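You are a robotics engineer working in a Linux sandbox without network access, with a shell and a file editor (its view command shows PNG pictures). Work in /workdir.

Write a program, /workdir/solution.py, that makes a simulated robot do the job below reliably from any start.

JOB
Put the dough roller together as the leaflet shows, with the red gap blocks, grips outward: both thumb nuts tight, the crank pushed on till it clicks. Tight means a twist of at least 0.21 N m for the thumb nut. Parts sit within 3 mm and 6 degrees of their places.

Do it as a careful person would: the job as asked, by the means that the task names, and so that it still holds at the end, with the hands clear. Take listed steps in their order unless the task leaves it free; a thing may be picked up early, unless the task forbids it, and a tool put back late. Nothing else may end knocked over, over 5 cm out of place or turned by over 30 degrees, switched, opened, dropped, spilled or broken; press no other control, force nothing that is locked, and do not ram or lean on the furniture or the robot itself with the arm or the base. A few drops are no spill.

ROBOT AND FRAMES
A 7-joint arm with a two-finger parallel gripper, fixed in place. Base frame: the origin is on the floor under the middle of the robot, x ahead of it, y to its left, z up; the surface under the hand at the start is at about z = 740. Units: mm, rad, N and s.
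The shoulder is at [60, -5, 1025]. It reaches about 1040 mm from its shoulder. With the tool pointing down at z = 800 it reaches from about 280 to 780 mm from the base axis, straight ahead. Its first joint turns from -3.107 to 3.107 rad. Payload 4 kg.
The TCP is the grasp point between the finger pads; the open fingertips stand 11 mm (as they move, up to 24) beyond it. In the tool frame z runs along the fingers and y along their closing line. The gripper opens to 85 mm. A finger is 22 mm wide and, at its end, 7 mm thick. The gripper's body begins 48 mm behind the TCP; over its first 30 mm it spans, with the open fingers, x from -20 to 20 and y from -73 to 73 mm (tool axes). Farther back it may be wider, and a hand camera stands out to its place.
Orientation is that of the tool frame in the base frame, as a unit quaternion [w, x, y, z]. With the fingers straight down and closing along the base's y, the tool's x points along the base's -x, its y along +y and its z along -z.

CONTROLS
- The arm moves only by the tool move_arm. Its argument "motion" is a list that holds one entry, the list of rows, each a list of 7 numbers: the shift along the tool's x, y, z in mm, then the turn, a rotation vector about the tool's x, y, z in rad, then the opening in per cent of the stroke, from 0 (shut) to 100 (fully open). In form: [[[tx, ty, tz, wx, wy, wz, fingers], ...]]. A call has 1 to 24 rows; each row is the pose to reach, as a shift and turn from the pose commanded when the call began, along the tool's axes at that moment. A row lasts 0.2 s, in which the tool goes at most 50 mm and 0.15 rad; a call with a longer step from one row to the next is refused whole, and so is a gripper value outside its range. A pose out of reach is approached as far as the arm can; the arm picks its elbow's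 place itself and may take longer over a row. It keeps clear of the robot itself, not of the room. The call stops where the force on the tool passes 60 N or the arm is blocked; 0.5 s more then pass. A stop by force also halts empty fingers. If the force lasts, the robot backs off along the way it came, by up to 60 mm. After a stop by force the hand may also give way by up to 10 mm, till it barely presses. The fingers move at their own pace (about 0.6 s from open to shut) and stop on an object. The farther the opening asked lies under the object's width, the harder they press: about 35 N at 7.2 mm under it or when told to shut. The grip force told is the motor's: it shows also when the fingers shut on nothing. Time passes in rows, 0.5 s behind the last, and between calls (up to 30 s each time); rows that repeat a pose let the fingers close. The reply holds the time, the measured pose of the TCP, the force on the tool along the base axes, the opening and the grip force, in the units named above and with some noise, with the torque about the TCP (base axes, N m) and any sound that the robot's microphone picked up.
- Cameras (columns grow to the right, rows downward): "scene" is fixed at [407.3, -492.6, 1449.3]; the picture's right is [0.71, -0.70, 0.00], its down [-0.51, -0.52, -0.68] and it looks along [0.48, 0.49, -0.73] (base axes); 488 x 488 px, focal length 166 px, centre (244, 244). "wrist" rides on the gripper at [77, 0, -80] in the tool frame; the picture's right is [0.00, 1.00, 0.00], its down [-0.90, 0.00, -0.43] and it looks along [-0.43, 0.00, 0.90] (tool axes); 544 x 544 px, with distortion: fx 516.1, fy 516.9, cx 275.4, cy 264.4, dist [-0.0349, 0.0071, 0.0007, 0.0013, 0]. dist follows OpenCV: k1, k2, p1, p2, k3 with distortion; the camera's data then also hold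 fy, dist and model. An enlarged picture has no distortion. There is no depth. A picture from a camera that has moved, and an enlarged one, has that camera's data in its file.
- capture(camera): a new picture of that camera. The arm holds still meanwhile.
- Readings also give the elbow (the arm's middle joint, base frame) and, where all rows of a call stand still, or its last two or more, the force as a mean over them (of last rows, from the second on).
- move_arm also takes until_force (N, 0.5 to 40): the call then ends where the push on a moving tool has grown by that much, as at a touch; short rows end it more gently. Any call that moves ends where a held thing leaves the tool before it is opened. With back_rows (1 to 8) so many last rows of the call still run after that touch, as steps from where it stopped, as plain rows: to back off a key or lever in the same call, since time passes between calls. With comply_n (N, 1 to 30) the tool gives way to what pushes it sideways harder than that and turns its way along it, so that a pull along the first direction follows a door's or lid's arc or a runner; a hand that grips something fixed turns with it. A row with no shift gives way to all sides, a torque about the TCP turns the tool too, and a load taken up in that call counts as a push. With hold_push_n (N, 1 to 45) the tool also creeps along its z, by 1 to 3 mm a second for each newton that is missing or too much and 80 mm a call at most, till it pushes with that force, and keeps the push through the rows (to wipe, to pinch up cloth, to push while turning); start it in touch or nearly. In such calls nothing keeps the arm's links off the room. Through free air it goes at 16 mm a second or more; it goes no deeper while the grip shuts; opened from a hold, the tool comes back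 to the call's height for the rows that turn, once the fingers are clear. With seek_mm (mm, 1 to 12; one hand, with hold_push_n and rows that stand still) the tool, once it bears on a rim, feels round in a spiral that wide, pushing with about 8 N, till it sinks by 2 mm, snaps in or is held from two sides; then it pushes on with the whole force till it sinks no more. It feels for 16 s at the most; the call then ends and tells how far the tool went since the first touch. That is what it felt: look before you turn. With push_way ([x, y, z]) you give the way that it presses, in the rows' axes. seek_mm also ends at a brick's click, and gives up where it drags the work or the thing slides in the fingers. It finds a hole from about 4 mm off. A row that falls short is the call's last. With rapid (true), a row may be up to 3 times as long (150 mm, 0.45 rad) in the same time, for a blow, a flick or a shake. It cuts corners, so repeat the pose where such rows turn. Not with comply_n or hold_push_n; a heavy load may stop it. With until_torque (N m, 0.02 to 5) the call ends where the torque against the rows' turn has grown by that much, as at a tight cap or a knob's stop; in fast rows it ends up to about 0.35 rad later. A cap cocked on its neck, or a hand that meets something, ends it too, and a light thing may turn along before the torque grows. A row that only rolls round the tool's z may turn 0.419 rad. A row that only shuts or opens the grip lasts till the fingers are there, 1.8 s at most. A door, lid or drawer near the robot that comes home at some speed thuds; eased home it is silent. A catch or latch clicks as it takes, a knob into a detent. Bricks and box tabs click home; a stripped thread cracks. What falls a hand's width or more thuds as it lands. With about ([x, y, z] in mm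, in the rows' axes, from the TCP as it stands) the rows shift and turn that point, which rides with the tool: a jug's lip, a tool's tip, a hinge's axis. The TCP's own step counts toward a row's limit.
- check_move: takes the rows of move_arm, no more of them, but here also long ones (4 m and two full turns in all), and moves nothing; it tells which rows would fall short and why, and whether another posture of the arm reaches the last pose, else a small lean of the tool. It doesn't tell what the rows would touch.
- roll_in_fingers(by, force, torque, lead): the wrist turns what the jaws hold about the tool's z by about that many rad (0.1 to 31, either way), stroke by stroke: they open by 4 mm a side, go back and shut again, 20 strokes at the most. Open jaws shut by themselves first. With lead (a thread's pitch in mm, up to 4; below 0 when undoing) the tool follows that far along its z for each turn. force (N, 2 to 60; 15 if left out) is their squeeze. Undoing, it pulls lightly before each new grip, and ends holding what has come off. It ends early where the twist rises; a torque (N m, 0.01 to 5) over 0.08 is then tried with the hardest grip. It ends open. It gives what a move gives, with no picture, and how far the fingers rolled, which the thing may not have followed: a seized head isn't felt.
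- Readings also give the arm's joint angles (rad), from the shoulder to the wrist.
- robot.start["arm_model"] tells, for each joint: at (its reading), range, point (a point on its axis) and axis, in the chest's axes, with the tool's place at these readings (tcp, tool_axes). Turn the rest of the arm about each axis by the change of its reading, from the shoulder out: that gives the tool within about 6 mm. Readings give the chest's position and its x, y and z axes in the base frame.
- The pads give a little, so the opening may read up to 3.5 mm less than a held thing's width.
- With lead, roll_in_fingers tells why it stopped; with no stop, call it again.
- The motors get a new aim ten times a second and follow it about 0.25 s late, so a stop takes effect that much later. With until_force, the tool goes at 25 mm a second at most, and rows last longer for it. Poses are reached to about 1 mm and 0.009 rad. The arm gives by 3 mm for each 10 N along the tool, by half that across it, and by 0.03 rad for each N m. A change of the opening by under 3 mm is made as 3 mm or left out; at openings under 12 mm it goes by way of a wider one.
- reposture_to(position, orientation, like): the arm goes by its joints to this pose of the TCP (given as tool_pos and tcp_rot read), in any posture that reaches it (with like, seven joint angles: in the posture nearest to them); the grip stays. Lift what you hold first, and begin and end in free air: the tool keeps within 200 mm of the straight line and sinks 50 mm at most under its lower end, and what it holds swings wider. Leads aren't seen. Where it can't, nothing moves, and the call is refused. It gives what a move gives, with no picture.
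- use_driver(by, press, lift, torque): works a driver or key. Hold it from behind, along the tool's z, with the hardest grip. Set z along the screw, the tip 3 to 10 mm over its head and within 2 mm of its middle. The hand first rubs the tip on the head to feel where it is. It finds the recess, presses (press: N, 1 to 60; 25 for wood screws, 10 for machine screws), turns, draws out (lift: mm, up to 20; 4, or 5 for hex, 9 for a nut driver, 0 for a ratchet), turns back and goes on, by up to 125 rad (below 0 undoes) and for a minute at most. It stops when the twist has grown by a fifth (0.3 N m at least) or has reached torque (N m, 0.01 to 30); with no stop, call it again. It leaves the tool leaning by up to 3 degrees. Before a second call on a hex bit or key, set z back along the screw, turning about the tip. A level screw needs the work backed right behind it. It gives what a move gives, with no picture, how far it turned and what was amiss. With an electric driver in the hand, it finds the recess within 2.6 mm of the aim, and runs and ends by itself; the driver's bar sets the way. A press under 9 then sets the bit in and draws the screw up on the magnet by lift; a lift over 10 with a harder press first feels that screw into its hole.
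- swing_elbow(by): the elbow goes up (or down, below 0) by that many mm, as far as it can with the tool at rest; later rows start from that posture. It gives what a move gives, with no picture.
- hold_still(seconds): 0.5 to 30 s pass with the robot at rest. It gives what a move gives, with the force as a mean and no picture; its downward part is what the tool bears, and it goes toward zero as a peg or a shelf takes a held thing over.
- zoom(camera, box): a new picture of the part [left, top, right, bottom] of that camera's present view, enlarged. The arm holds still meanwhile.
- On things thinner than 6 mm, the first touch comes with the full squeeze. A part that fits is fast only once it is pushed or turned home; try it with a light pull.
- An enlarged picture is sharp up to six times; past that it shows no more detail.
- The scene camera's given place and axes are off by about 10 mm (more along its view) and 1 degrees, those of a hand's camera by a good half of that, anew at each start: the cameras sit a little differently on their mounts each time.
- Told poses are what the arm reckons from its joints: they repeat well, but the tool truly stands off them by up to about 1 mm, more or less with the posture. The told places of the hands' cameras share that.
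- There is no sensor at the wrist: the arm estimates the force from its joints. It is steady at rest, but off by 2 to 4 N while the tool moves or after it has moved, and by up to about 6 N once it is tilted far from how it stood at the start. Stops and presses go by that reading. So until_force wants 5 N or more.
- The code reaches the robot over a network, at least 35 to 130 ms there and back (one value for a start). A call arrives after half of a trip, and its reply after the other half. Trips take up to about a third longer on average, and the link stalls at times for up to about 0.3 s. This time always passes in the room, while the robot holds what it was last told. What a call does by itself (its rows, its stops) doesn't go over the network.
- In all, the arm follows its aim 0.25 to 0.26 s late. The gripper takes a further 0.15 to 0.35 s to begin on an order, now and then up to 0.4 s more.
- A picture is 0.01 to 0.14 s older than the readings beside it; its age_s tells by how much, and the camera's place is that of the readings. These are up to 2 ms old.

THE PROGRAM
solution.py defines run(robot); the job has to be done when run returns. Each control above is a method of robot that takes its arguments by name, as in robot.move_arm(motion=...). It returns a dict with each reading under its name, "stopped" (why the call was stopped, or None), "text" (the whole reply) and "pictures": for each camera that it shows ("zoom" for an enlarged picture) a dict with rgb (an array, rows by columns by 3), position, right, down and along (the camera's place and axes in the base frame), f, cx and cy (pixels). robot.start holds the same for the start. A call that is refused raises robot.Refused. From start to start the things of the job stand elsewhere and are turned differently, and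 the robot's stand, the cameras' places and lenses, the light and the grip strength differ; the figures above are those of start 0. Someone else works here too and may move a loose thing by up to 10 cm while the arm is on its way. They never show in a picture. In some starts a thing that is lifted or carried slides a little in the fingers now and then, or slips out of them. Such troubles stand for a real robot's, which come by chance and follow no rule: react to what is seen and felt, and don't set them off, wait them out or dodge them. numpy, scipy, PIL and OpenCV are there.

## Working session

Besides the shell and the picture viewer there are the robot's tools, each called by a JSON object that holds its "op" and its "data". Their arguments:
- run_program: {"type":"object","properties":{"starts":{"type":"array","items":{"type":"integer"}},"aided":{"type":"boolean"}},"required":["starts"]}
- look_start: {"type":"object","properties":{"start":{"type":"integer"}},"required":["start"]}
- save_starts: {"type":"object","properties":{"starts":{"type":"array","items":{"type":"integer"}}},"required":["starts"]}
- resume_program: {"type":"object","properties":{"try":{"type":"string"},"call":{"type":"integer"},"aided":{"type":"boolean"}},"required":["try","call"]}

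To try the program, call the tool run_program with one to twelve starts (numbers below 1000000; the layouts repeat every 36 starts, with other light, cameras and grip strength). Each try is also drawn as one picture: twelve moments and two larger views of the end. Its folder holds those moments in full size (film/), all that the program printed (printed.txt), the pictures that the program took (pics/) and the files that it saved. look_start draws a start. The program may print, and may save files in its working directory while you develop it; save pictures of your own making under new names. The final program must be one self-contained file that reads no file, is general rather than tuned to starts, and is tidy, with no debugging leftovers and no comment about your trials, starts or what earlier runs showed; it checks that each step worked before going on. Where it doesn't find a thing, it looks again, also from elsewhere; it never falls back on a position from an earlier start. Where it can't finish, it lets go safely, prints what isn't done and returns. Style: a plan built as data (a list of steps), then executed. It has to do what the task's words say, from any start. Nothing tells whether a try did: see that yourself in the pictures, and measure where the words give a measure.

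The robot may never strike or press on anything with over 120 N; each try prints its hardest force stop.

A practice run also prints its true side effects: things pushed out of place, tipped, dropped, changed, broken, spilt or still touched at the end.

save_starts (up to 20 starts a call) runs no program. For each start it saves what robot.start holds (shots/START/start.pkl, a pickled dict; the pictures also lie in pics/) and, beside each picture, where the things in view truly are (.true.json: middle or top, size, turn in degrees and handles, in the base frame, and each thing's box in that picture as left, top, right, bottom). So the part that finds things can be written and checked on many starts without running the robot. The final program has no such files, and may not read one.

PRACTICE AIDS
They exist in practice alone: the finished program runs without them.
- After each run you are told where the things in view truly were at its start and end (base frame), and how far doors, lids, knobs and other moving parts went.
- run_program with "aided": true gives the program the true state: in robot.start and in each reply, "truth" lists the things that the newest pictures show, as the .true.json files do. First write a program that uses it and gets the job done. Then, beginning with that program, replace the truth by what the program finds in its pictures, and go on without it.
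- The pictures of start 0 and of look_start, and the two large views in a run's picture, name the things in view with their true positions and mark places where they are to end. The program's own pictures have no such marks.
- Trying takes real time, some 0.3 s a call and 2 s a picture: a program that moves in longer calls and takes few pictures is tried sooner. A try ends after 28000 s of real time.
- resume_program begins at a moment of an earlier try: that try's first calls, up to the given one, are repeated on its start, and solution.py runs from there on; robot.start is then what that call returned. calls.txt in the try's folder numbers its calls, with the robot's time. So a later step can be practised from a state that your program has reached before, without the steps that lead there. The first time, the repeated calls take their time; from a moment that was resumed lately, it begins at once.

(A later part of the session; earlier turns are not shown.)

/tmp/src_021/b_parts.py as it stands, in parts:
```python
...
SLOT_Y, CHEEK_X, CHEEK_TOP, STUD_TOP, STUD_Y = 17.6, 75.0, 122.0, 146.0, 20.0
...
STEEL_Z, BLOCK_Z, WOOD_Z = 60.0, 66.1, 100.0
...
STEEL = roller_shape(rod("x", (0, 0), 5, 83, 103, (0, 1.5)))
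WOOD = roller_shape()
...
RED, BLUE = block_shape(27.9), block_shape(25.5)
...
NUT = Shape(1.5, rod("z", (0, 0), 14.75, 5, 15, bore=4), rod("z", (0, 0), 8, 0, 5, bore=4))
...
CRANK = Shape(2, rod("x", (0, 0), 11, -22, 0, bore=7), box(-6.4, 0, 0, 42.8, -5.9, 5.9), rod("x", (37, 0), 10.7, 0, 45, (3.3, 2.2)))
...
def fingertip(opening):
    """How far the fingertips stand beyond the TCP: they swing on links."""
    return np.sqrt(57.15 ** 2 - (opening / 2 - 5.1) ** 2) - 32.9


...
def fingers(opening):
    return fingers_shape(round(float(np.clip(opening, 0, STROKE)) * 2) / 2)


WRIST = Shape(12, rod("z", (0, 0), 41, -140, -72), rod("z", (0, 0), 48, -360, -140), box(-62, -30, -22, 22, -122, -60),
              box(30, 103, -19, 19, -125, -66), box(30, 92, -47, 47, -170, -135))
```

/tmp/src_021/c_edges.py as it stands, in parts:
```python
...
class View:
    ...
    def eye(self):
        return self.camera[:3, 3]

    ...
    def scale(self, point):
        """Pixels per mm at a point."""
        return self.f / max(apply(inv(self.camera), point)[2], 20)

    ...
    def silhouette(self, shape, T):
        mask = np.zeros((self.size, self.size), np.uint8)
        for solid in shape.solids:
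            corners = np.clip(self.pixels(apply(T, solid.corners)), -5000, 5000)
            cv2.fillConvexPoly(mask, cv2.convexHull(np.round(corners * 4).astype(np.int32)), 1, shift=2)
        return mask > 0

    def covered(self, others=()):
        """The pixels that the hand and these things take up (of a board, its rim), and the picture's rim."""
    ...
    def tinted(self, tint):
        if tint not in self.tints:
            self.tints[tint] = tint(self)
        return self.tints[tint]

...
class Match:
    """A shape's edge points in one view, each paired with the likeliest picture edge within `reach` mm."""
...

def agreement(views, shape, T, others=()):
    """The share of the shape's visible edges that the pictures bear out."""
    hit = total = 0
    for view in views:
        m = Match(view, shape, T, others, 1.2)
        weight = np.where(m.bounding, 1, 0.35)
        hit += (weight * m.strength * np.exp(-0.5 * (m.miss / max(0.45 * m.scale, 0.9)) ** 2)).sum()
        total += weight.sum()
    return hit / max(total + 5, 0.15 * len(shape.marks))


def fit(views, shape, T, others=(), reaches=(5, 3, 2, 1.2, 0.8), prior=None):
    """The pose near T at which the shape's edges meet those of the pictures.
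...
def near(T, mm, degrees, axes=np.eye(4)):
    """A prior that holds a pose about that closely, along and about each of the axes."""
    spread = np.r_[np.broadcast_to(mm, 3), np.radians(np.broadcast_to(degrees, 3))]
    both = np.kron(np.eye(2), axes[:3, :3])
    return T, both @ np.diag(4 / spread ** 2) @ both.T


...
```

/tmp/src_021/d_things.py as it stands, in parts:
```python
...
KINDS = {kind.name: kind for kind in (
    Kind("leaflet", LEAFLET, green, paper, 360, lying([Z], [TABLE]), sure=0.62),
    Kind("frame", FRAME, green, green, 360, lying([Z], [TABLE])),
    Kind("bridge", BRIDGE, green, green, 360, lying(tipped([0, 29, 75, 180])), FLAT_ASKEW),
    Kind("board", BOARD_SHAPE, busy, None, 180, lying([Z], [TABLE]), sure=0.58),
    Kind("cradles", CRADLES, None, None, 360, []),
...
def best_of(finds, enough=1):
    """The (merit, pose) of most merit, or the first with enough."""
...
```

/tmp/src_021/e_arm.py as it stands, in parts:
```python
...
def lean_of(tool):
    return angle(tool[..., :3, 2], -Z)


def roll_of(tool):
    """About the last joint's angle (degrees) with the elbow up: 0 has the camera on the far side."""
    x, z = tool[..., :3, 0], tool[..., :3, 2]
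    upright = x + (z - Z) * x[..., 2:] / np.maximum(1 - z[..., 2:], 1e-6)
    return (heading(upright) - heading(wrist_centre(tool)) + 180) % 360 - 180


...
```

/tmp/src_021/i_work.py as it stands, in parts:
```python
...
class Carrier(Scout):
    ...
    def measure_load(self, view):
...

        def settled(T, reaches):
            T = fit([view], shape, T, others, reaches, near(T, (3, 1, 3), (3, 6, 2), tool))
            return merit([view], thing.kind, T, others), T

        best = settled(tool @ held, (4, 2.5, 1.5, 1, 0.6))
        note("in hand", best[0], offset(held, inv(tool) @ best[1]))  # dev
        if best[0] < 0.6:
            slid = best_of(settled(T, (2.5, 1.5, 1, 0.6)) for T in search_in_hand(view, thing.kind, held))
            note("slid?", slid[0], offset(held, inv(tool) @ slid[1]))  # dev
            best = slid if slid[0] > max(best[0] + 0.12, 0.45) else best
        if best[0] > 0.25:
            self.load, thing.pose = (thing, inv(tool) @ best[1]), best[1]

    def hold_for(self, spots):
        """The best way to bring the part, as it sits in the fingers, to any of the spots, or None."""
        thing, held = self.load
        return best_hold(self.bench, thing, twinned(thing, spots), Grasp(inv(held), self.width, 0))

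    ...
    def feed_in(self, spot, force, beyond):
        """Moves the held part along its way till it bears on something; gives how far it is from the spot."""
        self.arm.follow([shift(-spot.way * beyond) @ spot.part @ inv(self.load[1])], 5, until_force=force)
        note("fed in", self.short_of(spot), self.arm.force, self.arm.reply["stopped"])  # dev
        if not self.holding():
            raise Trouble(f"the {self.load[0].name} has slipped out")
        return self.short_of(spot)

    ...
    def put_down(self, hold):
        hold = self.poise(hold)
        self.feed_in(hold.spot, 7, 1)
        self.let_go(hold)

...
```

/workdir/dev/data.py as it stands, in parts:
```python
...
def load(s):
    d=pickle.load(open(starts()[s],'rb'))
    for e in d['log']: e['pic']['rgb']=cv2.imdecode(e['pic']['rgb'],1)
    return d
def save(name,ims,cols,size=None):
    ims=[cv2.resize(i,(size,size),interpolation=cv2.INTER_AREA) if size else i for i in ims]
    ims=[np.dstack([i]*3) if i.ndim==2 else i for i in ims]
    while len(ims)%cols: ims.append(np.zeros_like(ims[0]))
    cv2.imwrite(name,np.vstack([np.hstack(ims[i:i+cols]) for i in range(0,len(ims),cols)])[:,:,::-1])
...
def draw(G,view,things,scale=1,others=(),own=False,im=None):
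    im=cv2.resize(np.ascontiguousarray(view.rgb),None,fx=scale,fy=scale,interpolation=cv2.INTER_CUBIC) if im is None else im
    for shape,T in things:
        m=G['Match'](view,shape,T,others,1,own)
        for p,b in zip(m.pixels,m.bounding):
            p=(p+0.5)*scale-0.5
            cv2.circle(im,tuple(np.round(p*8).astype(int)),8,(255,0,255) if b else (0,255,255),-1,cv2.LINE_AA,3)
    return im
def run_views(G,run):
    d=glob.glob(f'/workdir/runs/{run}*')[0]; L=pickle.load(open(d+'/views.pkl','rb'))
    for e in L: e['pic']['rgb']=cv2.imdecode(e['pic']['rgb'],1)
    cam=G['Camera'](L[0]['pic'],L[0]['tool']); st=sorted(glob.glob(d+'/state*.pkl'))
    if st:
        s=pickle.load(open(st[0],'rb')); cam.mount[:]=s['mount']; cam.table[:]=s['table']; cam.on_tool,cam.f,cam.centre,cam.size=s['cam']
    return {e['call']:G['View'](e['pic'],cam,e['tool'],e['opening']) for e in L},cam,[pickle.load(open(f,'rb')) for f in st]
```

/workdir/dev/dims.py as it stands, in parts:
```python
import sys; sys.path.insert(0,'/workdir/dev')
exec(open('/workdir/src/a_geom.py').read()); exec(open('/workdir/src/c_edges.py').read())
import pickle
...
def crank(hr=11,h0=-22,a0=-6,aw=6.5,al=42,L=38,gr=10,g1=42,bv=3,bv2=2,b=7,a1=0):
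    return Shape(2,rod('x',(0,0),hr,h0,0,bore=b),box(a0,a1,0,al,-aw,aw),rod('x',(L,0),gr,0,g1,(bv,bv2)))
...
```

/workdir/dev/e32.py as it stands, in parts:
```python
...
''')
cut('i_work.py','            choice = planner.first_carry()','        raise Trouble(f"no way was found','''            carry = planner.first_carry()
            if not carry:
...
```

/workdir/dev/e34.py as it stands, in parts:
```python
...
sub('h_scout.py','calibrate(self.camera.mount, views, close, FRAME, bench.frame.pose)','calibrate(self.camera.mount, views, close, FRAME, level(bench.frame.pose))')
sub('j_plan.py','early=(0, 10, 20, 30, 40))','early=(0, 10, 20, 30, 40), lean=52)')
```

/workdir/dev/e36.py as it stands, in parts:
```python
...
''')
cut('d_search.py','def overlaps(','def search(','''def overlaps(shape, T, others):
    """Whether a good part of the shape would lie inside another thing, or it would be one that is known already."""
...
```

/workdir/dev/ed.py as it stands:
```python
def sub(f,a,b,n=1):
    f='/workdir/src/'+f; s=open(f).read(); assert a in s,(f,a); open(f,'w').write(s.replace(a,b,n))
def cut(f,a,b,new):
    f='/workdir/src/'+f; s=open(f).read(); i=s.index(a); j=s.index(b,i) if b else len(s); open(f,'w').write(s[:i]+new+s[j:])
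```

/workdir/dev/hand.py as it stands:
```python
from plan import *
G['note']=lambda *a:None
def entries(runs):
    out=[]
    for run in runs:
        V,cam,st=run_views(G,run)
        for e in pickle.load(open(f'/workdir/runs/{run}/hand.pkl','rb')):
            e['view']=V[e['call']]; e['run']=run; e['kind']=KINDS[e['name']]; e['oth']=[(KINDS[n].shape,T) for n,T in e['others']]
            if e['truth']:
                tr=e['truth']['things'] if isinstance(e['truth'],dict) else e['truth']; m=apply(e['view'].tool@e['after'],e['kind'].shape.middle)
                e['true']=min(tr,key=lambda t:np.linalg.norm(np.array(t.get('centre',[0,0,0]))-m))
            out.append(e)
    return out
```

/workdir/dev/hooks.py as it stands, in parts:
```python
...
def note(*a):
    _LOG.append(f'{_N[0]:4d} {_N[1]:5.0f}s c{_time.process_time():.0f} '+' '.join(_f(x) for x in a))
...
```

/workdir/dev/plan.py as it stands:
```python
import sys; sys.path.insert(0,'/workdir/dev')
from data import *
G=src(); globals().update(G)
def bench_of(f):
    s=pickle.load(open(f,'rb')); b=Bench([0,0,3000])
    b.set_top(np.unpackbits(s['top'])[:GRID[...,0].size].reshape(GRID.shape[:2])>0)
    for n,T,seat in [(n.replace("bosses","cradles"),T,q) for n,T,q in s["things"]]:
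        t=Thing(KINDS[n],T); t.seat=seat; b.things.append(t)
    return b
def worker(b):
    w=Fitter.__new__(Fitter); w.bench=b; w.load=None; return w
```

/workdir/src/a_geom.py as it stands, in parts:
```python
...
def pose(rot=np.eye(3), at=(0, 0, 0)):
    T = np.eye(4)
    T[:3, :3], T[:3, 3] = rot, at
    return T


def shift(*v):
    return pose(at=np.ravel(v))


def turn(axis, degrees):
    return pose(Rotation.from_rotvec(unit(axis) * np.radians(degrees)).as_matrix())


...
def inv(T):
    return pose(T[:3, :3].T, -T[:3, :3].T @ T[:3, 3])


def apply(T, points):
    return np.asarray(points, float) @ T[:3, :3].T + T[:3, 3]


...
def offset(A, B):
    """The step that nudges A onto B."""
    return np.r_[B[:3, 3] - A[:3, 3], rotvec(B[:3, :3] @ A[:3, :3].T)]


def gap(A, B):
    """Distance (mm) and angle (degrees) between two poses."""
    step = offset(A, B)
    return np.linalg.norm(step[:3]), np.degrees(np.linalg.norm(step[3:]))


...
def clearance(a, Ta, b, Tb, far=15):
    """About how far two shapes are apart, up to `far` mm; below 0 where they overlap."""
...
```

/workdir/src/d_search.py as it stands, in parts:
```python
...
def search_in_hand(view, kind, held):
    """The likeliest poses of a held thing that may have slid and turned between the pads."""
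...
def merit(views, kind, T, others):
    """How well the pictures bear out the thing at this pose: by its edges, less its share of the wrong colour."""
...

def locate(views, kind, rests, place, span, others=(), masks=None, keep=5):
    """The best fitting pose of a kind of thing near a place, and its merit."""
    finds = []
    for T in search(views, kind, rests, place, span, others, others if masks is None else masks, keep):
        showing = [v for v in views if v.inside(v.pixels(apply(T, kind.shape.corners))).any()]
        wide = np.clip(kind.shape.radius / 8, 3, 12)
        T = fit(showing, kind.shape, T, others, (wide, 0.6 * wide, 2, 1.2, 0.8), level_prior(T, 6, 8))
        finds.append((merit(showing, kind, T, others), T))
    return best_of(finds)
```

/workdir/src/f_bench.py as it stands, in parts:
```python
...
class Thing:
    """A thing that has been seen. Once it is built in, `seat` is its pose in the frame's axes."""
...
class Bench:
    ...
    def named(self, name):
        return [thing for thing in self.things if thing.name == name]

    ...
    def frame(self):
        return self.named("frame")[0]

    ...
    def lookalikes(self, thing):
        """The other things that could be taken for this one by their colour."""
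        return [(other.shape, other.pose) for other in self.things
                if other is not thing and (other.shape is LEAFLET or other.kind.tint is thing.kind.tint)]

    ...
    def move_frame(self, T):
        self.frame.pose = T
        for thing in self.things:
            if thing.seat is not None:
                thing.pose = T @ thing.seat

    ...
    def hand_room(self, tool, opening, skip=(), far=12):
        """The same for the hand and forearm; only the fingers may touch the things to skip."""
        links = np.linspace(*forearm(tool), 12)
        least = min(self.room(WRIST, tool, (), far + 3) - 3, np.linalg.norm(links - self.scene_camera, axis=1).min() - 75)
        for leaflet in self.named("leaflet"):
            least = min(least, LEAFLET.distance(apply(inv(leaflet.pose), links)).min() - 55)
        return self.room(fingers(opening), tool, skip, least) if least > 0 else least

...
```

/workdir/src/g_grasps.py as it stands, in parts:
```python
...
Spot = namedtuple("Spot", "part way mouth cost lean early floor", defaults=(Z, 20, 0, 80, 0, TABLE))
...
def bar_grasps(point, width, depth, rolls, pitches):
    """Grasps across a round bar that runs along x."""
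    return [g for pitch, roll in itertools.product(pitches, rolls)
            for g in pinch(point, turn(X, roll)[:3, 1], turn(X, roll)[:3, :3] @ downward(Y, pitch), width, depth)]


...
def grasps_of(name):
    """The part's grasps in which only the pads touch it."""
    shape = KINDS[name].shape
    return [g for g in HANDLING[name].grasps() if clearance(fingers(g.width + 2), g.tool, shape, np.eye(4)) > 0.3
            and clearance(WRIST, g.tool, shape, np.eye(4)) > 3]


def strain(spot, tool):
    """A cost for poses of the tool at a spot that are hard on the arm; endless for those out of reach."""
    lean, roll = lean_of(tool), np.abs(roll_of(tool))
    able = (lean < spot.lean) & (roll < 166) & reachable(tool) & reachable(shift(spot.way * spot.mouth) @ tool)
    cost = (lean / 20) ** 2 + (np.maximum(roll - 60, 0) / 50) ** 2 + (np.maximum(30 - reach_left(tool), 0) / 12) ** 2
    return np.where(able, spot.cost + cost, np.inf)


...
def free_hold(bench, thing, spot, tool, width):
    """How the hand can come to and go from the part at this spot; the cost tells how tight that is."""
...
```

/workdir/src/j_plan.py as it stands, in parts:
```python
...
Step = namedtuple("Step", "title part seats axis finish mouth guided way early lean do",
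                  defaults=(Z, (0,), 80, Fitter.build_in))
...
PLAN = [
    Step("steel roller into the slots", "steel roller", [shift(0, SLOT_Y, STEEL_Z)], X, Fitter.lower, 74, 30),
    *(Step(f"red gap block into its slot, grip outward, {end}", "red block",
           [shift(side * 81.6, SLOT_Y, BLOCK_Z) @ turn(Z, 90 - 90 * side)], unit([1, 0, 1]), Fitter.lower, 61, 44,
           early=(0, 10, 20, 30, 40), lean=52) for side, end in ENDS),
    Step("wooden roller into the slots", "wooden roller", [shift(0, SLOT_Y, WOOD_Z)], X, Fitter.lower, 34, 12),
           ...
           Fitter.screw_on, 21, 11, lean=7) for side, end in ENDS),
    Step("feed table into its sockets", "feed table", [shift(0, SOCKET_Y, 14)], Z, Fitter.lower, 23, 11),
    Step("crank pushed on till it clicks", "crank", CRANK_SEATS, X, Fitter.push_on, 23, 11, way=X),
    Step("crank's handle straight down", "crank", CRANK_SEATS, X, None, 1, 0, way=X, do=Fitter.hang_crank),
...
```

View /workdir/dev/m.png

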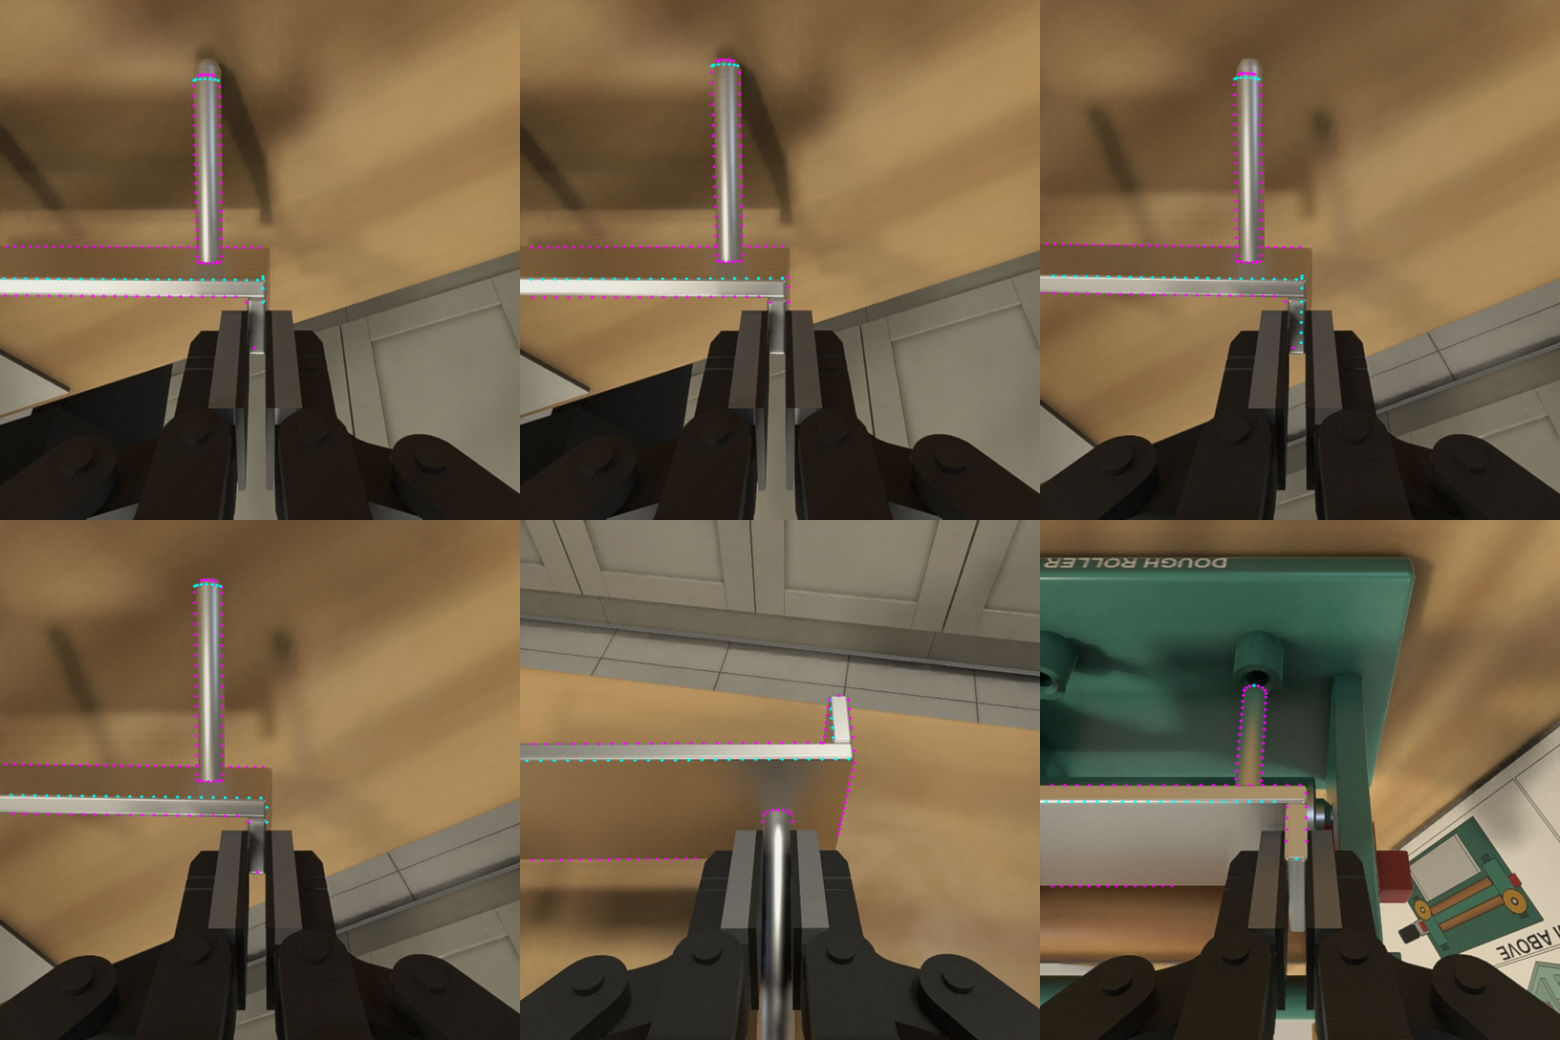

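```bash
cd /workdir && python - <<'EOF'
import glob,re
for f in sorted(glob.glob('runs/0[12]*/log.txt')):
    if f<'runs/018': continue
    step='';out=[]
    for l in open(f):
        if ' STEP ' in l: step=l.split('STEP ')[1][:12]
        if ' plan ' in l: seat=' site 1 ' in l
        if 'fed in' in l and seat and not step.startswith(('thumb','crank')):
            s=float(l.split('fed in ')[1].split()[0])
            if s>2.5: out.append(f'{step}:{s:.1f}')
    if out: print(f.split('/')[1],' '.join(out))
EOF
cd dev && cat > t33.py <<'EOF'
from hand import *
import time
E=[e for e in entries(['022_start78','022_start80','022_start84','022_start86']) if not(e['run']=='022_start80' and e['call'] in(385,391))]
rng=np.random.default_rng(0); out=[]
def settled(e,T,reaches):
    v=e['view']; return fit([v],e['kind'].shape,T,e['oth'],reaches,near(T,(3,1,3),(3,6,2),v.tool))
for e in E:
    v,k=e['view'],e['kind']; true=v.tool@e['after']; pin=v.tool@shift(0,0,fingertip(v.opening)-8); cases=[]
    for i in range(5):
        S=np.eye(4) if i==0 else shift(rng.normal(0,3),0,rng.uniform(3,10))@turn(Y,rng.uniform(-17,17))
        nom=v.tool@e['before'] if i==0 else pin@inv(S)@inv(pin)@true
        cases.append([settled(e,nom,(4,2.5,1.5,1,0.6))]+[settled(e,T,(2.5,1.5,1,0.6)) for T in search_in_hand(v,k,inv(v.tool)@nom)]+[nom])
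    out.append(cases)
pickle.dump(out,open('/tmp/handcases.pkl','wb')); print(len(out))
EOF
time python t33.py
```

```text
018_start10 red gap bloc:56.9 red gap bloc:56.9
018_start11 bridge onto :8.2 feed table i:19.3 feed table i:20.0 feed table i:19.9
018_start13 red gap bloc:57.5 bridge onto :9.5 bridge onto :15.9 bridge onto :7.7 bridge onto :7.5 bridge onto :21.4 bridge onto :21.7 bridge onto :22.1
019_start1 red gap bloc:19.7
019_start13 red gap bloc:51.6 red gap bloc:52.6 red gap bloc:51.2 red gap bloc:54.1
019_start15 bridge onto :6.9
019_start4 red gap bloc:46.9 red gap bloc:34.6 red gap bloc:34.3 wooden rolle:13.8 wooden rolle:28.5 wooden rolle:16.2 wooden rolle:22.1 wooden rolle:33.9 wooden rolle:16.4 wooden rolle:16.5 wooden rolle:16.7 wooden rolle:30.4
019_start9 wooden rolle:25.3 wooden rolle:11.2 wooden rolle:11.2 bridge onto :10.2 bridge onto :10.0 feed table i:17.1 feed table i:17.0
020_start38 red gap bloc:56.0
021_start80 feed table i:8.1 feed table i:8.2
021_start84 bridge onto :15.9 bridge onto :8.8 feed table i:14.7
021_start86 red gap bloc:46.5
022_start84 red gap bloc:56.0
022_start86 red gap bloc:46.1
42
real	0m55.829s
user	0m53.659s
sys	0m1.013s
```

```bash
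cd /workdir/dev && cat > t34.py <<'EOF'
from hand import *
E=[e for e in entries(['022_start78','022_start80','022_start84','022_start86']) if not(e['run']=='022_start80' and e['call'] in(385,391))]
C=pickle.load(open('/tmp/handcases.pkl','rb'))
def feats(e,T,zone):
    v,k=e['view'],e['kind']; m=Match(v,k.shape,T,e['oth'],1.2); w=np.where(m.bounding,1,0.35)
    sup=m.strength*np.exp(-0.5*(m.miss/max(0.45*m.scale,0.9))**2) if len(w) else w
    iou=np.nan
    if k.tint is not None and k.tint is not grey:
        t=v.tinted(k.tint)*zone; s=v.silhouette(k.shape,T)&zone
        iou=(t*s).sum()/max((t+s-t*s).sum(),1)
    return merit([v],k,T,e['oth']),iou,(w*sup).sum(),w.sum()
rows=[]
for e,cases in zip(E,C):
    v,k=e['view'],e['kind']; true=v.tool@e['after']
    look=[(KINDS[n].shape,T) for n,T in e['others'] if KINDS[n].tint is k.tint or n=='leaflet']
    free=~v.covered()
    for i,c in enumerate(cases):
        sil=v.silhouette(k.shape,c[-1]).astype(np.uint8); r=int(14*v.scale(v.tool[:3,3]))
        zone=(cv2.distanceTransform(1-sil,cv2.DIST_L2,3)<r)&free&~(v.covered(look)&~(sil>0))
        F=[feats(e,T,zone) for T in c[:-1]]
        pts=k.shape.corners if k.shape not in (NUT,WOOD,STEEL) else np.array([k.shape.middle,k.shape.middle+(Z*10 if k.shape is NUT else X*75)])
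        err=[np.linalg.norm(apply(T,pts)-apply(true,pts),axis=1).max() for T in c[:-1]]
        rows.append((e['run'][-2:],e['call'],k.name,i,np.array(F),np.array(err)))
pickle.dump(rows,open('/tmp/handrows.pkl','wb'))
for r in rows:
    if r[3]==0 or r[2] in('red block',):
        F,err=r[4],r[5]; j=1+F[1:,0].argmax(); b=err.argmin()
        if r[3]==0 and err[j]>3 or r[3]==1: print(*r[:4],'nom',F[0,:2].round(2),err[0].round(),'alt',F[j,:2].round(2),err[j].round(),'closest',F[b,:2].round(2),err[b].round())
EOF
python t34.py
```

```text
78 88 red block 0 nom [0.6  0.79] 0.0 alt [0.72 0.6 ] 21.0 closest [0.6  0.79] 0.0
78 88 red block 1 nom [0.38 0.66] 9.0 alt [0.73 0.6 ] 20.0 closest [0.69 0.82] 6.0
78 116 red block 1 nom [0.32 0.5 ] 14.0 alt [0.81 0.81] 2.0 closest [0.81 0.81] 2.0
78 152 red block 1 nom [0.52 0.9 ] 10.0 alt [0.82 0.94] 3.0 closest [0.81 0.91] 2.0
78 330 feed table 0 nom [0.7 nan] 0.0 alt [0.66  nan] 32.0 closest [0.7 nan] 0.0
78 365 crank 0 nom [0.7 nan] 0.0 alt [0.66  nan] 5.0 closest [0.7 nan] 0.0
80 145 red block 0 nom [0.42 0.8 ] 0.0 alt [0.47 0.79] 8.0 closest [0.42 0.8 ] 0.0
80 145 red block 1 nom [0.49 0.79] 8.0 alt [0.42 0.8 ] 1.0 closest [0.42 0.8 ] 1.0
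80 180 red block 1 nom [0.43 0.5 ] 13.0 alt [0.8  0.96] 1.0 closest [0.8  0.96] 1.0
80 475 feed table 0 nom [0.79  nan] 0.0 alt [0.83  nan] 7.0 closest [0.79  nan] 0.0
84 55 steel roller 0 nom [0.68  nan] 0.0 alt [0.78  nan] 3.0 closest [0.68  nan] 0.0
84 90 red block 0 nom [0.44 0.9 ] 0.0 alt [0.53 0.88] 18.0 closest [0.44 0.9 ] 0.0
84 90 red block 1 nom [0.19 0.47] 10.0 alt [0.54 0.9 ] 5.0 closest [0.43 0.89] 1.0
84 95 red block 0 nom [0.44 0.89] 0.0 alt [0.54 0.9 ] 5.0 closest [0.44 0.89] 0.0
84 95 red block 1 nom [0.17 0.47] 17.0 alt [0.52 0.9 ] 4.0 closest [0.41 0.9 ] 3.0
84 129 red block 1 nom [0.28 0.54] 5.0 alt [0.4  0.56] 1.0 closest [0.4  0.56] 1.0
84 164 wooden roller 0 nom [0.54 0.64] 0.0 alt [0.51 0.56] 10.0 closest [0.54 0.64] 0.0
84 200 bridge 0 nom [0.8  0.92] 0.0 alt [0.62 0.89] 8.0 closest [0.8  0.92] 0.0
84 308 feed table 0 nom [0.42  nan] 0.0 alt [0.51  nan] 23.0 closest [0.42  nan] 0.0
84 336 feed table 0 nom [0.62  nan] 0.0 alt [0.57  nan] 9.0 closest [0.62  nan] 0.0
86 88 red block 0 nom [0.45 0.81] 0.0 alt [0.5  0.83] 4.0 closest [0.45 0.81] 0.0
86 88 red block 1 nom [0.19 0.65] 6.0 alt [0.51 0.83] 4.0 closest [0.51 0.83] 4.0
86 93 red block 1 nom [0.1  0.42] 15.0 alt [0.5  0.77] 3.0 closest [0.5  0.77] 3.0
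86 128 red block 1 nom [0.42 0.67] 20.0 alt [0.85 0.93] 0.0 closest [0.79 0.92] 0.0
86 196 bridge 0 nom [0.78 0.97] 0.0 alt [0.8  0.96] 7.0 closest [0.78 0.97] 0.0
```

```bash
cd /workdir/dev && cat > t35.py <<'EOF'
import pickle,numpy as np
rows=pickle.load(open('/tmp/handrows.pkl','rb'))
def ev(a,margin,gate,floor,show=False):
    fp=0;errs={}
    for run,call,name,i,F,err in rows:
        s=F[:,0]+a*np.nan_to_num(F[:,1]); j=1+s[1:].argmax()
        k=j if F[0,0]<gate and s[j]>s[0]+margin and F[j,0]>floor else 0
        if i==0: fp+=err[k]>4
        else: errs.setdefault(name,[]).append(err[k])
    return fp,{n[:6]:f'{(np.array(e)>5).sum()}/{len(e)}' for n,e in errs.items()}
print('now',ev(0,0.12,0.6,0.45))
for a in (0,0.5,1,2):
    for m in (0.05,0.1,0.15): print(a,m,ev(a,m,1,0.3))
print('oracle',{n:sum(r[5].min()>5 for r in rows if r[2]==n and r[3]) for n in {r[2] for r in rows}})
EOF
python t35.py
```

```text
now (np.int64(0), {'steel ': '1/16', 'red bl': '15/44', 'wooden': '2/16', 'bridge': '8/16', 'thumb ': '0/36', 'feed t': '13/24', 'crank': '0/16'})
0 0.05 (np.int64(4), {'steel ': '1/16', 'red bl': '8/44', 'wooden': '2/16', 'bridge': '3/16', 'thumb ': '0/36', 'feed t': '10/24', 'crank': '0/16'})
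0 0.1 (np.int64(1), {'steel ': '1/16', 'red bl': '8/44', 'wooden': '2/16', 'bridge': '6/16', 'thumb ': '0/36', 'feed t': '10/24', 'crank': '0/16'})
0 0.15 (np.int64(0), {'steel ': '1/16', 'red bl': '10/44', 'wooden': '2/16', 'bridge': '7/16', 'thumb ': '0/36', 'feed t': '12/24', 'crank': '0/16'})
0.5 0.05 (np.int64(4), {'steel ': '1/16', 'red bl': '7/44', 'wooden': '1/16', 'bridge': '3/16', 'thumb ': '0/36', 'feed t': '10/24', 'crank': '0/16'})
0.5 0.1 (np.int64(1), {'steel ': '1/16', 'red bl': '7/44', 'wooden': '1/16', 'bridge': '6/16', 'thumb ': '0/36', 'feed t': '10/24', 'crank': '0/16'})
0.5 0.15 (np.int64(0), {'steel ': '1/16', 'red bl': '7/44', 'wooden': '1/16', 'bridge': '7/16', 'thumb ': '0/36', 'feed t': '12/24', 'crank': '0/16'})
1 0.05 (np.int64(4), {'steel ': '1/16', 'red bl': '8/44', 'wooden': '1/16', 'bridge': '3/16', 'thumb ': '0/36', 'feed t': '10/24', 'crank': '0/16'})
1 0.1 (np.int64(2), {'steel ': '1/16', 'red bl': '8/44', 'wooden': '1/16', 'bridge': '6/16', 'thumb ': '0/36', 'feed t': '10/24', 'crank': '0/16'})
1 0.15 (np.int64(0), {'steel ': '1/16', 'red bl': '8/44', 'wooden': '1/16', 'bridge': '7/16', 'thumb ': '0/36', 'feed t': '12/24', 'crank': '0/16'})
2 0.05 (np.int64(3), {'steel ': '1/16', 'red bl': '9/44', 'wooden': '0/16', 'bridge': '3/16', 'thumb ': '0/36', 'feed t': '10/24', 'crank': '0/16'})
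2 0.1 (np.int64(2), {'steel ': '1/16', 'red bl': '9/44', 'wooden': '0/16', 'bridge': '6/16', 'thumb ': '0/36', 'feed t': '10/24', 'crank': '0/16'})
2 0.15 (np.int64(0), {'steel ': '1/16', 'red bl': '9/44', 'wooden': '0/16', 'bridge': '7/16', 'thumb ': '0/36', 'feed t': '12/24', 'crank': '0/16'})
oracle {'bridge': np.int64(1), 'red block': np.int64(2), 'feed table': np.int64(5), 'wooden roller': np.int64(0), 'thumb nut': np.int64(0), 'steel roller': np.int64(0), 'crank': np.int64(0)}
```

```bash
cd /workdir/dev && cat > t36.py <<'EOF'
from hand import *
run='021_start78'; V,cam,st=run_views(G,run); b=bench_of(sorted(glob.glob(f'/workdir/runs/{run}/state*.pkl'))[1]); k=KINDS['red block']
v=V[133]; seat=b.frame.pose@shift(0,0,61)@PLAN[1].seats[0]
g=min(grasps_of('red block'),key=lambda g:sum(gap(seat@g.tool,v.tool))); print(gap(seat@g.tool,v.tool))
ims=[]
for c in (133,138):
    v=V[c]; oth=[(t.shape,t.pose) for t in b.things if t.name!='red block']
    st_=lambda T,r: fit([v],k.shape,T,oth,r,near(T,(3,1,3),(3,6,2),v.tool))
    nom=v.tool@inv(g.tool); Ts=[nom,st_(nom,(4,2.5,1.5,1,0.6))]+[st_(T,(2.5,1.5,1,0.6)) for T in search_in_hand(v,k,inv(g.tool))]
    sil=v.silhouette(k.shape,nom).astype(np.uint8); zone=(cv2.distanceTransform(1-sil,cv2.DIST_L2,3)<14*v.scale(v.tool[:3,3]))&~v.covered()
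    for T in Ts:
        t=v.tinted(k.tint)*zone; s=v.silhouette(k.shape,T)&zone
        o=offset(inv(v.tool)@nom,inv(v.tool)@T); print(c,round(merit([v],k,T,oth),2),round((t*s).sum()/np.maximum(t,s).sum(),2),o[:3].round(1),np.degrees(o[4]).round())
    ims+=[draw(G,v,[(k.shape,T)],2,others=oth)[480:900,340:760] for T in (Ts[1],max(Ts[2:],key=lambda T:merit([v],k,T,oth)))]
save('m.png',ims,4)
EOF
python t36.py
```

```text
(np.float64(0.49448311043757415), np.float64(0.3171486075011911))
133 0.33 0.78 [0. 0. 0.] 0.0
133 0.45 0.79 [-0.4  0.1 -0.1] -0.0
133 0.55 0.78 [-3.1  0.   5.4] 6.0
133 0.29 0.76 [-3.7 -0.   7.1] 11.0
133 0.49 0.78 [-4.4 -0.   8. ] 8.0
133 0.46 0.78 [-1.8  0.1  2.7] 2.0
133 0.5 0.75 [-5.  -0.1  9.6] 14.0
133 0.46 0.8 [-1.4  0.1  1.5] 1.0
133 0.22 0.78 [-3.1  0.1  2.9] -2.0
133 0.45 0.72 [-3.7 -0.   7.3] 18.0
138 0.42 0.96 [0. 0. 0.] 0.0
138 0.44 0.97 [-0.   0.1  0.1] -0.0
138 0.47 0.95 [-1.7  0.   3.7] 6.0
138 0.46 0.96 [-3.2  0.   6.6] 8.0
138 0.41 0.96 [-0.4  0.1  1.2] 1.0
138 0.34 0.97 [-2.6  0.   4.6] 1.0
138 0.27 0.94 [-3.3  0.   7.3] 11.0
138 0.32 0.96 [-3.9  0.   6.6] -3.0
138 0.51 0.93 [-7.4  0.1 14.1] 15.0
138 0.4 0.88 [-4.3  0.2  9.2] -23.0
```

View /workdir/dev/m.png

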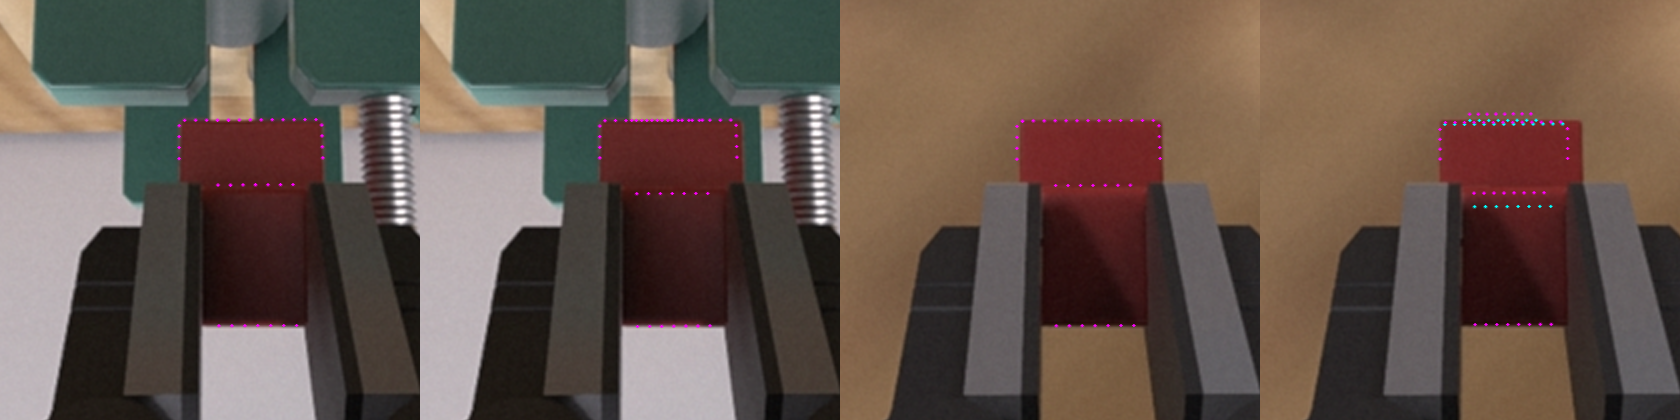

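```bash
cd /workdir/dev && cat > t35.py <<'EOF'
import pickle,numpy as np
rows=pickle.load(open('/tmp/handrows.pkl','rb'))
def ev(c,a,margin):
    fp=0;errs={}
    for run,call,name,i,F,err in rows:
        s=F[:,2]/(F[:,3]+c)+a*np.nan_to_num(F[:,1]); j=1+s[1:].argmax()
        k=j if s[j]>s[0]+margin else 0
        if i==0: fp+=err[k]>4
        else: errs.setdefault(name,[]).append(err[k])
    return int(fp),{n[:6]:int((np.array(e)>5).sum()) for n,e in errs.items()}
for c in (2,5,10):
  for a in (0,0.5,1):
    for m in (0.05,0.1,0.15): print(c,a,m,ev(c,a,m))
for run,call,name,i,F,err in rows:
    s=F[:,2]/(F[:,3]+3)
    if i==0 and (s[1:][err[1:]>4]>s[0]).any(): print(run,call,name,s[0].round(2),F[0,3].round(),[(round(x,2),round(e),round(n)) for x,e,n in zip(s[1:],err[1:],F[1:,3]) if e>4 and x>s[0]])
EOF
python t35.py | sed 's/np.float64//g'
```

```text
2 0 0.05 (1, {'steel ': 1, 'red bl': 8, 'wooden': 1, 'bridge': 3, 'thumb ': 0, 'feed t': 11, 'crank': 0})
2 0 0.1 (1, {'steel ': 1, 'red bl': 8, 'wooden': 1, 'bridge': 7, 'thumb ': 0, 'feed t': 12, 'crank': 0})
2 0 0.15 (0, {'steel ': 1, 'red bl': 8, 'wooden': 1, 'bridge': 7, 'thumb ': 0, 'feed t': 12, 'crank': 0})
2 0.5 0.05 (1, {'steel ': 1, 'red bl': 6, 'wooden': 1, 'bridge': 3, 'thumb ': 0, 'feed t': 11, 'crank': 0})
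2 0.5 0.1 (0, {'steel ': 1, 'red bl': 6, 'wooden': 1, 'bridge': 7, 'thumb ': 0, 'feed t': 12, 'crank': 0})
2 0.5 0.15 (0, {'steel ': 1, 'red bl': 6, 'wooden': 1, 'bridge': 7, 'thumb ': 0, 'feed t': 12, 'crank': 0})
2 1 0.05 (1, {'steel ': 1, 'red bl': 6, 'wooden': 1, 'bridge': 3, 'thumb ': 0, 'feed t': 11, 'crank': 0})
2 1 0.1 (1, {'steel ': 1, 'red bl': 6, 'wooden': 1, 'bridge': 7, 'thumb ': 0, 'feed t': 12, 'crank': 0})
2 1 0.15 (0, {'steel ': 1, 'red bl': 6, 'wooden': 1, 'bridge': 7, 'thumb ': 0, 'feed t': 12, 'crank': 0})
5 0 0.05 (1, {'steel ': 1, 'red bl': 9, 'wooden': 1, 'bridge': 3, 'thumb ': 0, 'feed t': 10, 'crank': 0})
5 0 0.1 (1, {'steel ': 1, 'red bl': 9, 'wooden': 1, 'bridge': 7, 'thumb ': 0, 'feed t': 12, 'crank': 0})
5 0 0.15 (0, {'steel ': 1, 'red bl': 9, 'wooden': 1, 'bridge': 7, 'thumb ': 0, 'feed t': 12, 'crank': 0})
5 0.5 0.05 (1, {'steel ': 1, 'red bl': 7, 'wooden': 1, 'bridge': 3, 'thumb ': 0, 'feed t': 10, 'crank': 0})
5 0.5 0.1 (0, {'steel ': 1, 'red bl': 7, 'wooden': 1, 'bridge': 7, 'thumb ': 0, 'feed t': 12, 'crank': 0})
5 0.5 0.15 (0, {'steel ': 1, 'red bl': 7, 'wooden': 1, 'bridge': 7, 'thumb ': 0, 'feed t': 12, 'crank': 0})
5 1 0.05 (1, {'steel ': 1, 'red bl': 7, 'wooden': 1, 'bridge': 3, 'thumb ': 0, 'feed t': 10, 'crank': 0})
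5 1 0.1 (1, {'steel ': 1, 'red bl': 7, 'wooden': 1, 'bridge': 7, 'thumb ': 0, 'feed t': 12, 'crank': 0})
5 1 0.15 (0, {'steel ': 1, 'red bl': 7, 'wooden': 1, 'bridge': 7, 'thumb ': 0, 'feed t': 12, 'crank': 0})
10 0 0.05 (1, {'steel ': 1, 'red bl': 8, 'wooden': 1, 'bridge': 3, 'thumb ': 0, 'feed t': 10, 'crank': 0})
10 0 0.1 (1, {'steel ': 1, 'red bl': 8, 'wooden': 1, 'bridge': 7, 'thumb ': 0, 'feed t': 12, 'crank': 0})
10 0 0.15 (0, {'steel ': 1, 'red bl': 8, 'wooden': 1, 'bridge': 7, 'thumb ': 0, 'feed t': 12, 'crank': 0})
10 0.5 0.05 (1, {'steel ': 1, 'red bl': 7, 'wooden': 1, 'bridge': 3, 'thumb ': 0, 'feed t': 10, 'crank': 0})
10 0.5 0.1 (0, {'steel ': 1, 'red bl': 7, 'wooden': 1, 'bridge': 7, 'thumb ': 0, 'feed t': 12, 'crank': 0})
10 0.5 0.15 (0, {'steel ': 1, 'red bl': 7, 'wooden': 1, 'bridge': 7, 'thumb ': 0, 'feed t': 12, 'crank': 0})
10 1 0.05 (1, {'steel ': 1, 'red bl': 7, 'wooden': 1, 'bridge': 3, 'thumb ': 0, 'feed t': 10, 'crank': 0})
10 1 0.1 (1, {'steel ': 1, 'red bl': 7, 'wooden': 1, 'bridge': 7, 'thumb ': 0, 'feed t': 12, 'crank': 0})
10 1 0.15 (0, {'steel ': 1, 'red bl': 7, 'wooden': 1, 'bridge': 7, 'thumb ': 0, 'feed t': 12, 'crank': 0})
78 88 red block 0.67 58.0 [((0.76), 18, 54), ((0.75), 4, 59), ((0.72), 11, 36), ((0.81), 21, 58), ((0.68), 6, 45)]
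78 330 feed table 0.83 52.0 [((0.83), 32, 49)]
80 145 red block 0.78 34.0 [((0.81), 8, 36)]
80 475 feed table 0.81 88.0 [((0.85), 7, 89), ((0.83), 4, 88)]
84 95 red block 0.81 34.0 [((0.83), 5, 41)]
84 308 feed table 0.66 38.0 [((0.66), 12, 42), ((0.66), 20, 37), ((0.66), 18, 41)]
86 88 red block 0.74 38.0 [((0.77), 5, 39)]
86 196 bridge 0.79 92.0 [((0.82), 7, 87), ((0.81), 11, 88)]
```

```bash
cd /workdir && cat > dev/e37.py <<'EOF'
from ed import *
sub('c_edges.py','''def agreement(views, shape, T, others=()):
    """The share of the shape's visible edges that the pictures bear out."""''','''def agreement(views, shape, T, others=(), fewest=0.15):
    """The share of the shape's visible edges that the pictures bear out; less, if under `fewest` of all are visible."""''')
sub('c_edges.py','max(total + 5, 0.15 * len(shape.marks))','max(total + 5, fewest * len(shape.marks))')
sub('d_search.py','''def locate(views''','''def colour_overlap(view, kind, T, zone):
    """How well the thing's outline and its colour coincide within a zone of the picture."""
    tint, inside = view.tinted(kind.tint) * zone, view.silhouette(kind.shape, T) & zone
    return (tint * inside).sum() / max(np.maximum(tint, inside).sum(), 1)


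def locate(views''')
cut('i_work.py','        def settled(T, reaches):','    def hold_for(',
'''        def settled(T, reaches):
            T = fit([view], shape, T, others, reaches, near(T, (3, 1, 3), (3, 6, 2), tool))
            colour = colour_overlap(view, thing.kind, T, zone) if shape is RED else 0.8
            return agreement([view], shape, T, others, 0) + (colour - 0.8) / 2, T

        zone = ~view.covered(self.bench.lookalikes(thing))
        kept = settled(tool @ held, (4, 2.5, 1.5, 1, 0.6))
        slid = best_of(settled(T, (2.5, 1.5, 1, 0.6)) for T in search_in_hand(view, thing.kind, held))
        score, T = slid if slid[0] > kept[0] + 0.08 else kept
        note("in hand", kept[0], offset(held, inv(tool) @ kept[1]), "or", slid[0], *(["SLID", offset(held, inv(tool) @ T)] if T is slid[1] else []))  # dev
        if score > 0.35:
            self.load, thing.pose = (thing, inv(tool) @ T), T

''')
sub('i_work.py','self.feed_in(hold.spot, 7, 1)','self.feed_in(hold.spot, 7, 12)')
sub('j_plan.py','Fitter.lower, 23, 11),\n    Step("crank pushed','Fitter.lower, 23, 5),\n    Step("crank pushed')
EOF
cd dev && python e37.py && cat > t37.py <<'EOF'
from plan import *
G['note']=lambda *a:None
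b=bench_of(sorted(glob.glob('/workdir/runs/022_start80/state*.pkl'))[-1]); w=worker(b); crank=b.named('crank')[0]
axis=b.frame.pose@shift(0,SLOT_Y,STEEL_Z); p0=crank.pose
for off in (40,19,0):
    T=axis@turn(X,off-87.46)@inv(axis)@p0; crank.pose=T; why={}
    print(off,[(o.name,round(clearance(CRANK,T,o.shape,o.pose,60))) for o in b.things if clearance(CRANK,T,o.shape,o.pose,60)<60])
    ok=[]
    for g in grasps_of('crank'):
        tool=T@g.tool; s=float(strain(Spot(T,Z,0),tool))
        if np.isfinite(s):
            h=free_hold(b,crank,Spot(T,Z,0),tool,g.width)
            if h: ok.append((g.width,g.cost,round(lean_of(tool)),round(roll_of(tool)),round(s+h.cost),round(float(b.hand_room(tool,g.width+9,[crank])),1)))
    print(len(ok),ok[:14])
EOF
python t37.py | sed 's/np.float64//g'
```

```text
40 [('frame', 5), ('bridge', 32), ('steel roller', -6), ('red block', 0), ('thumb nut', 59), ('crank', -5), ('feed table', 28), ('wooden roller', 21), ('board', 58)]
13 [(21.4, 0, 51, 1, 11, 5.3), (21.4, 0, 50, -3, 10, 7.3), (21.4, 0, 30, 4, 5, 5.3), (21.4, 0, 51, -7, 11, 6.5), (21.4, 0, 32, 2, 5, 9.3), (21.4, 16, 53, 7, 12, 5.7), (21.4, 16, 51, 2, 11, 6.5), (21.4, 16, 31, 8, 12, 1.6), (21.4, 16, 50, -3, 10, 7.1), (21.4, 16, 30, 4, 5, 6.3), (21.4, 16, 51, -7, 12, 6.2), (21.4, 16, 32, 1, 6, 9.7), (51.4, 85, 50, -93, 17, 2.3)]
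19 [('frame', 5), ('bridge', 35), ('steel roller', -6), ('red block', 0), ('thumb nut', 59), ('crank', -5), ('feed table', 28), ('wooden roller', 21)]
2 [(21.4, 0, 33, 2, 16, 1.2), (21.4, 16, 33, 2, 7, 5.9)]
0 [('frame', 5), ('bridge', 36), ('steel roller', -6), ('red block', 0), ('thumb nut', 59), ('crank', -5), ('feed table', 27), ('wooden roller', 21)]
1 [(21.4, 16, 32, 3, 8, 3.5)]
```

```bash
cd /workdir/dev && cat > t38.py <<'EOF'
from plan import *
import json,time
G['note']=lambda *a:None
b0=bench_of(sorted(glob.glob('/workdir/runs/022_start80/state*.pkl'))[-1])
def bench_for(n):
    th={t['name']:t for f in glob.glob(f'/workdir/shots/{n}/pics/*.true.json') for t in json.load(open(f))['things']}
    b=bench_of(sorted(glob.glob('/workdir/runs/022_start80/state*.pkl'))[-1]); b.ends=(-1e4,1e4)
    b.things=[t for t in b.things if t.seat is not None or t.name in('frame','leaflet')]
    f=th['dough roller frame']; b.move_frame(shift(*f['centre'][:2],740)@turn(Z,f['yaw']))
    l=th['dough roller leaflet']; L=b.named('leaflet')[0]; L.pose=shift(l['centre'][0]-355,l['centre'][1]+60,0)@L.pose
    for nm in('roller board','crank board'):
        if nm in th: b.things.append(Thing(KINDS['board'],shift(*th[nm]['centre'][:2],740)@turn(Z,th[nm]['yaw']-90)))
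    return b,f
if __name__=='__main__':
  gs=[g._replace(cost=x) for x in (15,31,38) for g in bar_grasps((x,37,0),21.4,7,range(-180,180,10),range(-30,41,10))]
  gs=[g for g in gs if clearance(fingers(g.width + 2), g.tool, CRANK, np.eye(4)) > 0.3 and clearance(WRIST, g.tool, CRANK, np.eye(4)) > 3]
  for n in map(int,sys.argv[1:]):
    b,f=bench_for(n); crank=b.named('crank')[0]; T=b.frame.pose@shift(107.7,SLOT_Y,STEEL_Z)@turn(X,-90); crank.pose=T; ok={}
    for g in gs:
        tool=T@g.tool; s=float(strain(Spot(T,Z,0),tool))
        if np.isfinite(s):
            h=free_hold(b,crank,Spot(T,Z,0),tool,g.width)
            if h:
                p=(inv(b.frame.pose)@tool)[:3,2]; ok.setdefault(g.cost,set()).add(round(np.degrees(np.arctan2(p[1],-p[2]))))
    print(n,f['centre'][:2],f['yaw'],{x:sorted(v) for x,v in ok.items() if x!=15},flush=True)
EOF
python - <<'EOF'
import json,glob
for n in range(36):
    th={t['name']:t for f in glob.glob(f'/workdir/shots/{n}/pics/*.true.json') for t in json.load(open(f))['things']}
    f=th['dough roller frame']; print(n,[int(v) for v in f['centre'][:2]],int(f['yaw']),end='; ')
EOF
```

```text
0 [535, -82] 77; 1 [649, -39] 86; 2 [538, -65] -64; 3 [617, 70] 177; 4 [528, 7] -122; 5 [613, -135] 76; 6 [612, -80] -93; 7 [602, -52] 178; 8 [627, -52] 21; 9 [661, 84] -90; 10 [608, 31] -173; 11 [610, -66] 166; 12 [687, -74] -86; 13 [562, 182] -63; 14 [547, -48] -8; 15 [730, -48] 145; 16 [647, -102] 178; 17 [537, -68] -150; 18 [645, 9] 105; 19 [624, -82] -165; 20 [640, 5] 84; 21 [593, 31] -134; 22 [688, -54] -173; 23 [574, -123] -113; 24 [635, 97] 12; 25 [671, -56] -103; 26 [612, -46] -81; 27 [681, -55] 85; 28 [542, -79] 76; 29 [568, -10] 143; 30 [583, -16] -83; 31 [662, -58] -85; 32 [627, -88] -150; 33 [585, -99] -166; 34 [632, 158] 157; 35 [581,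 -73] -87; 
```

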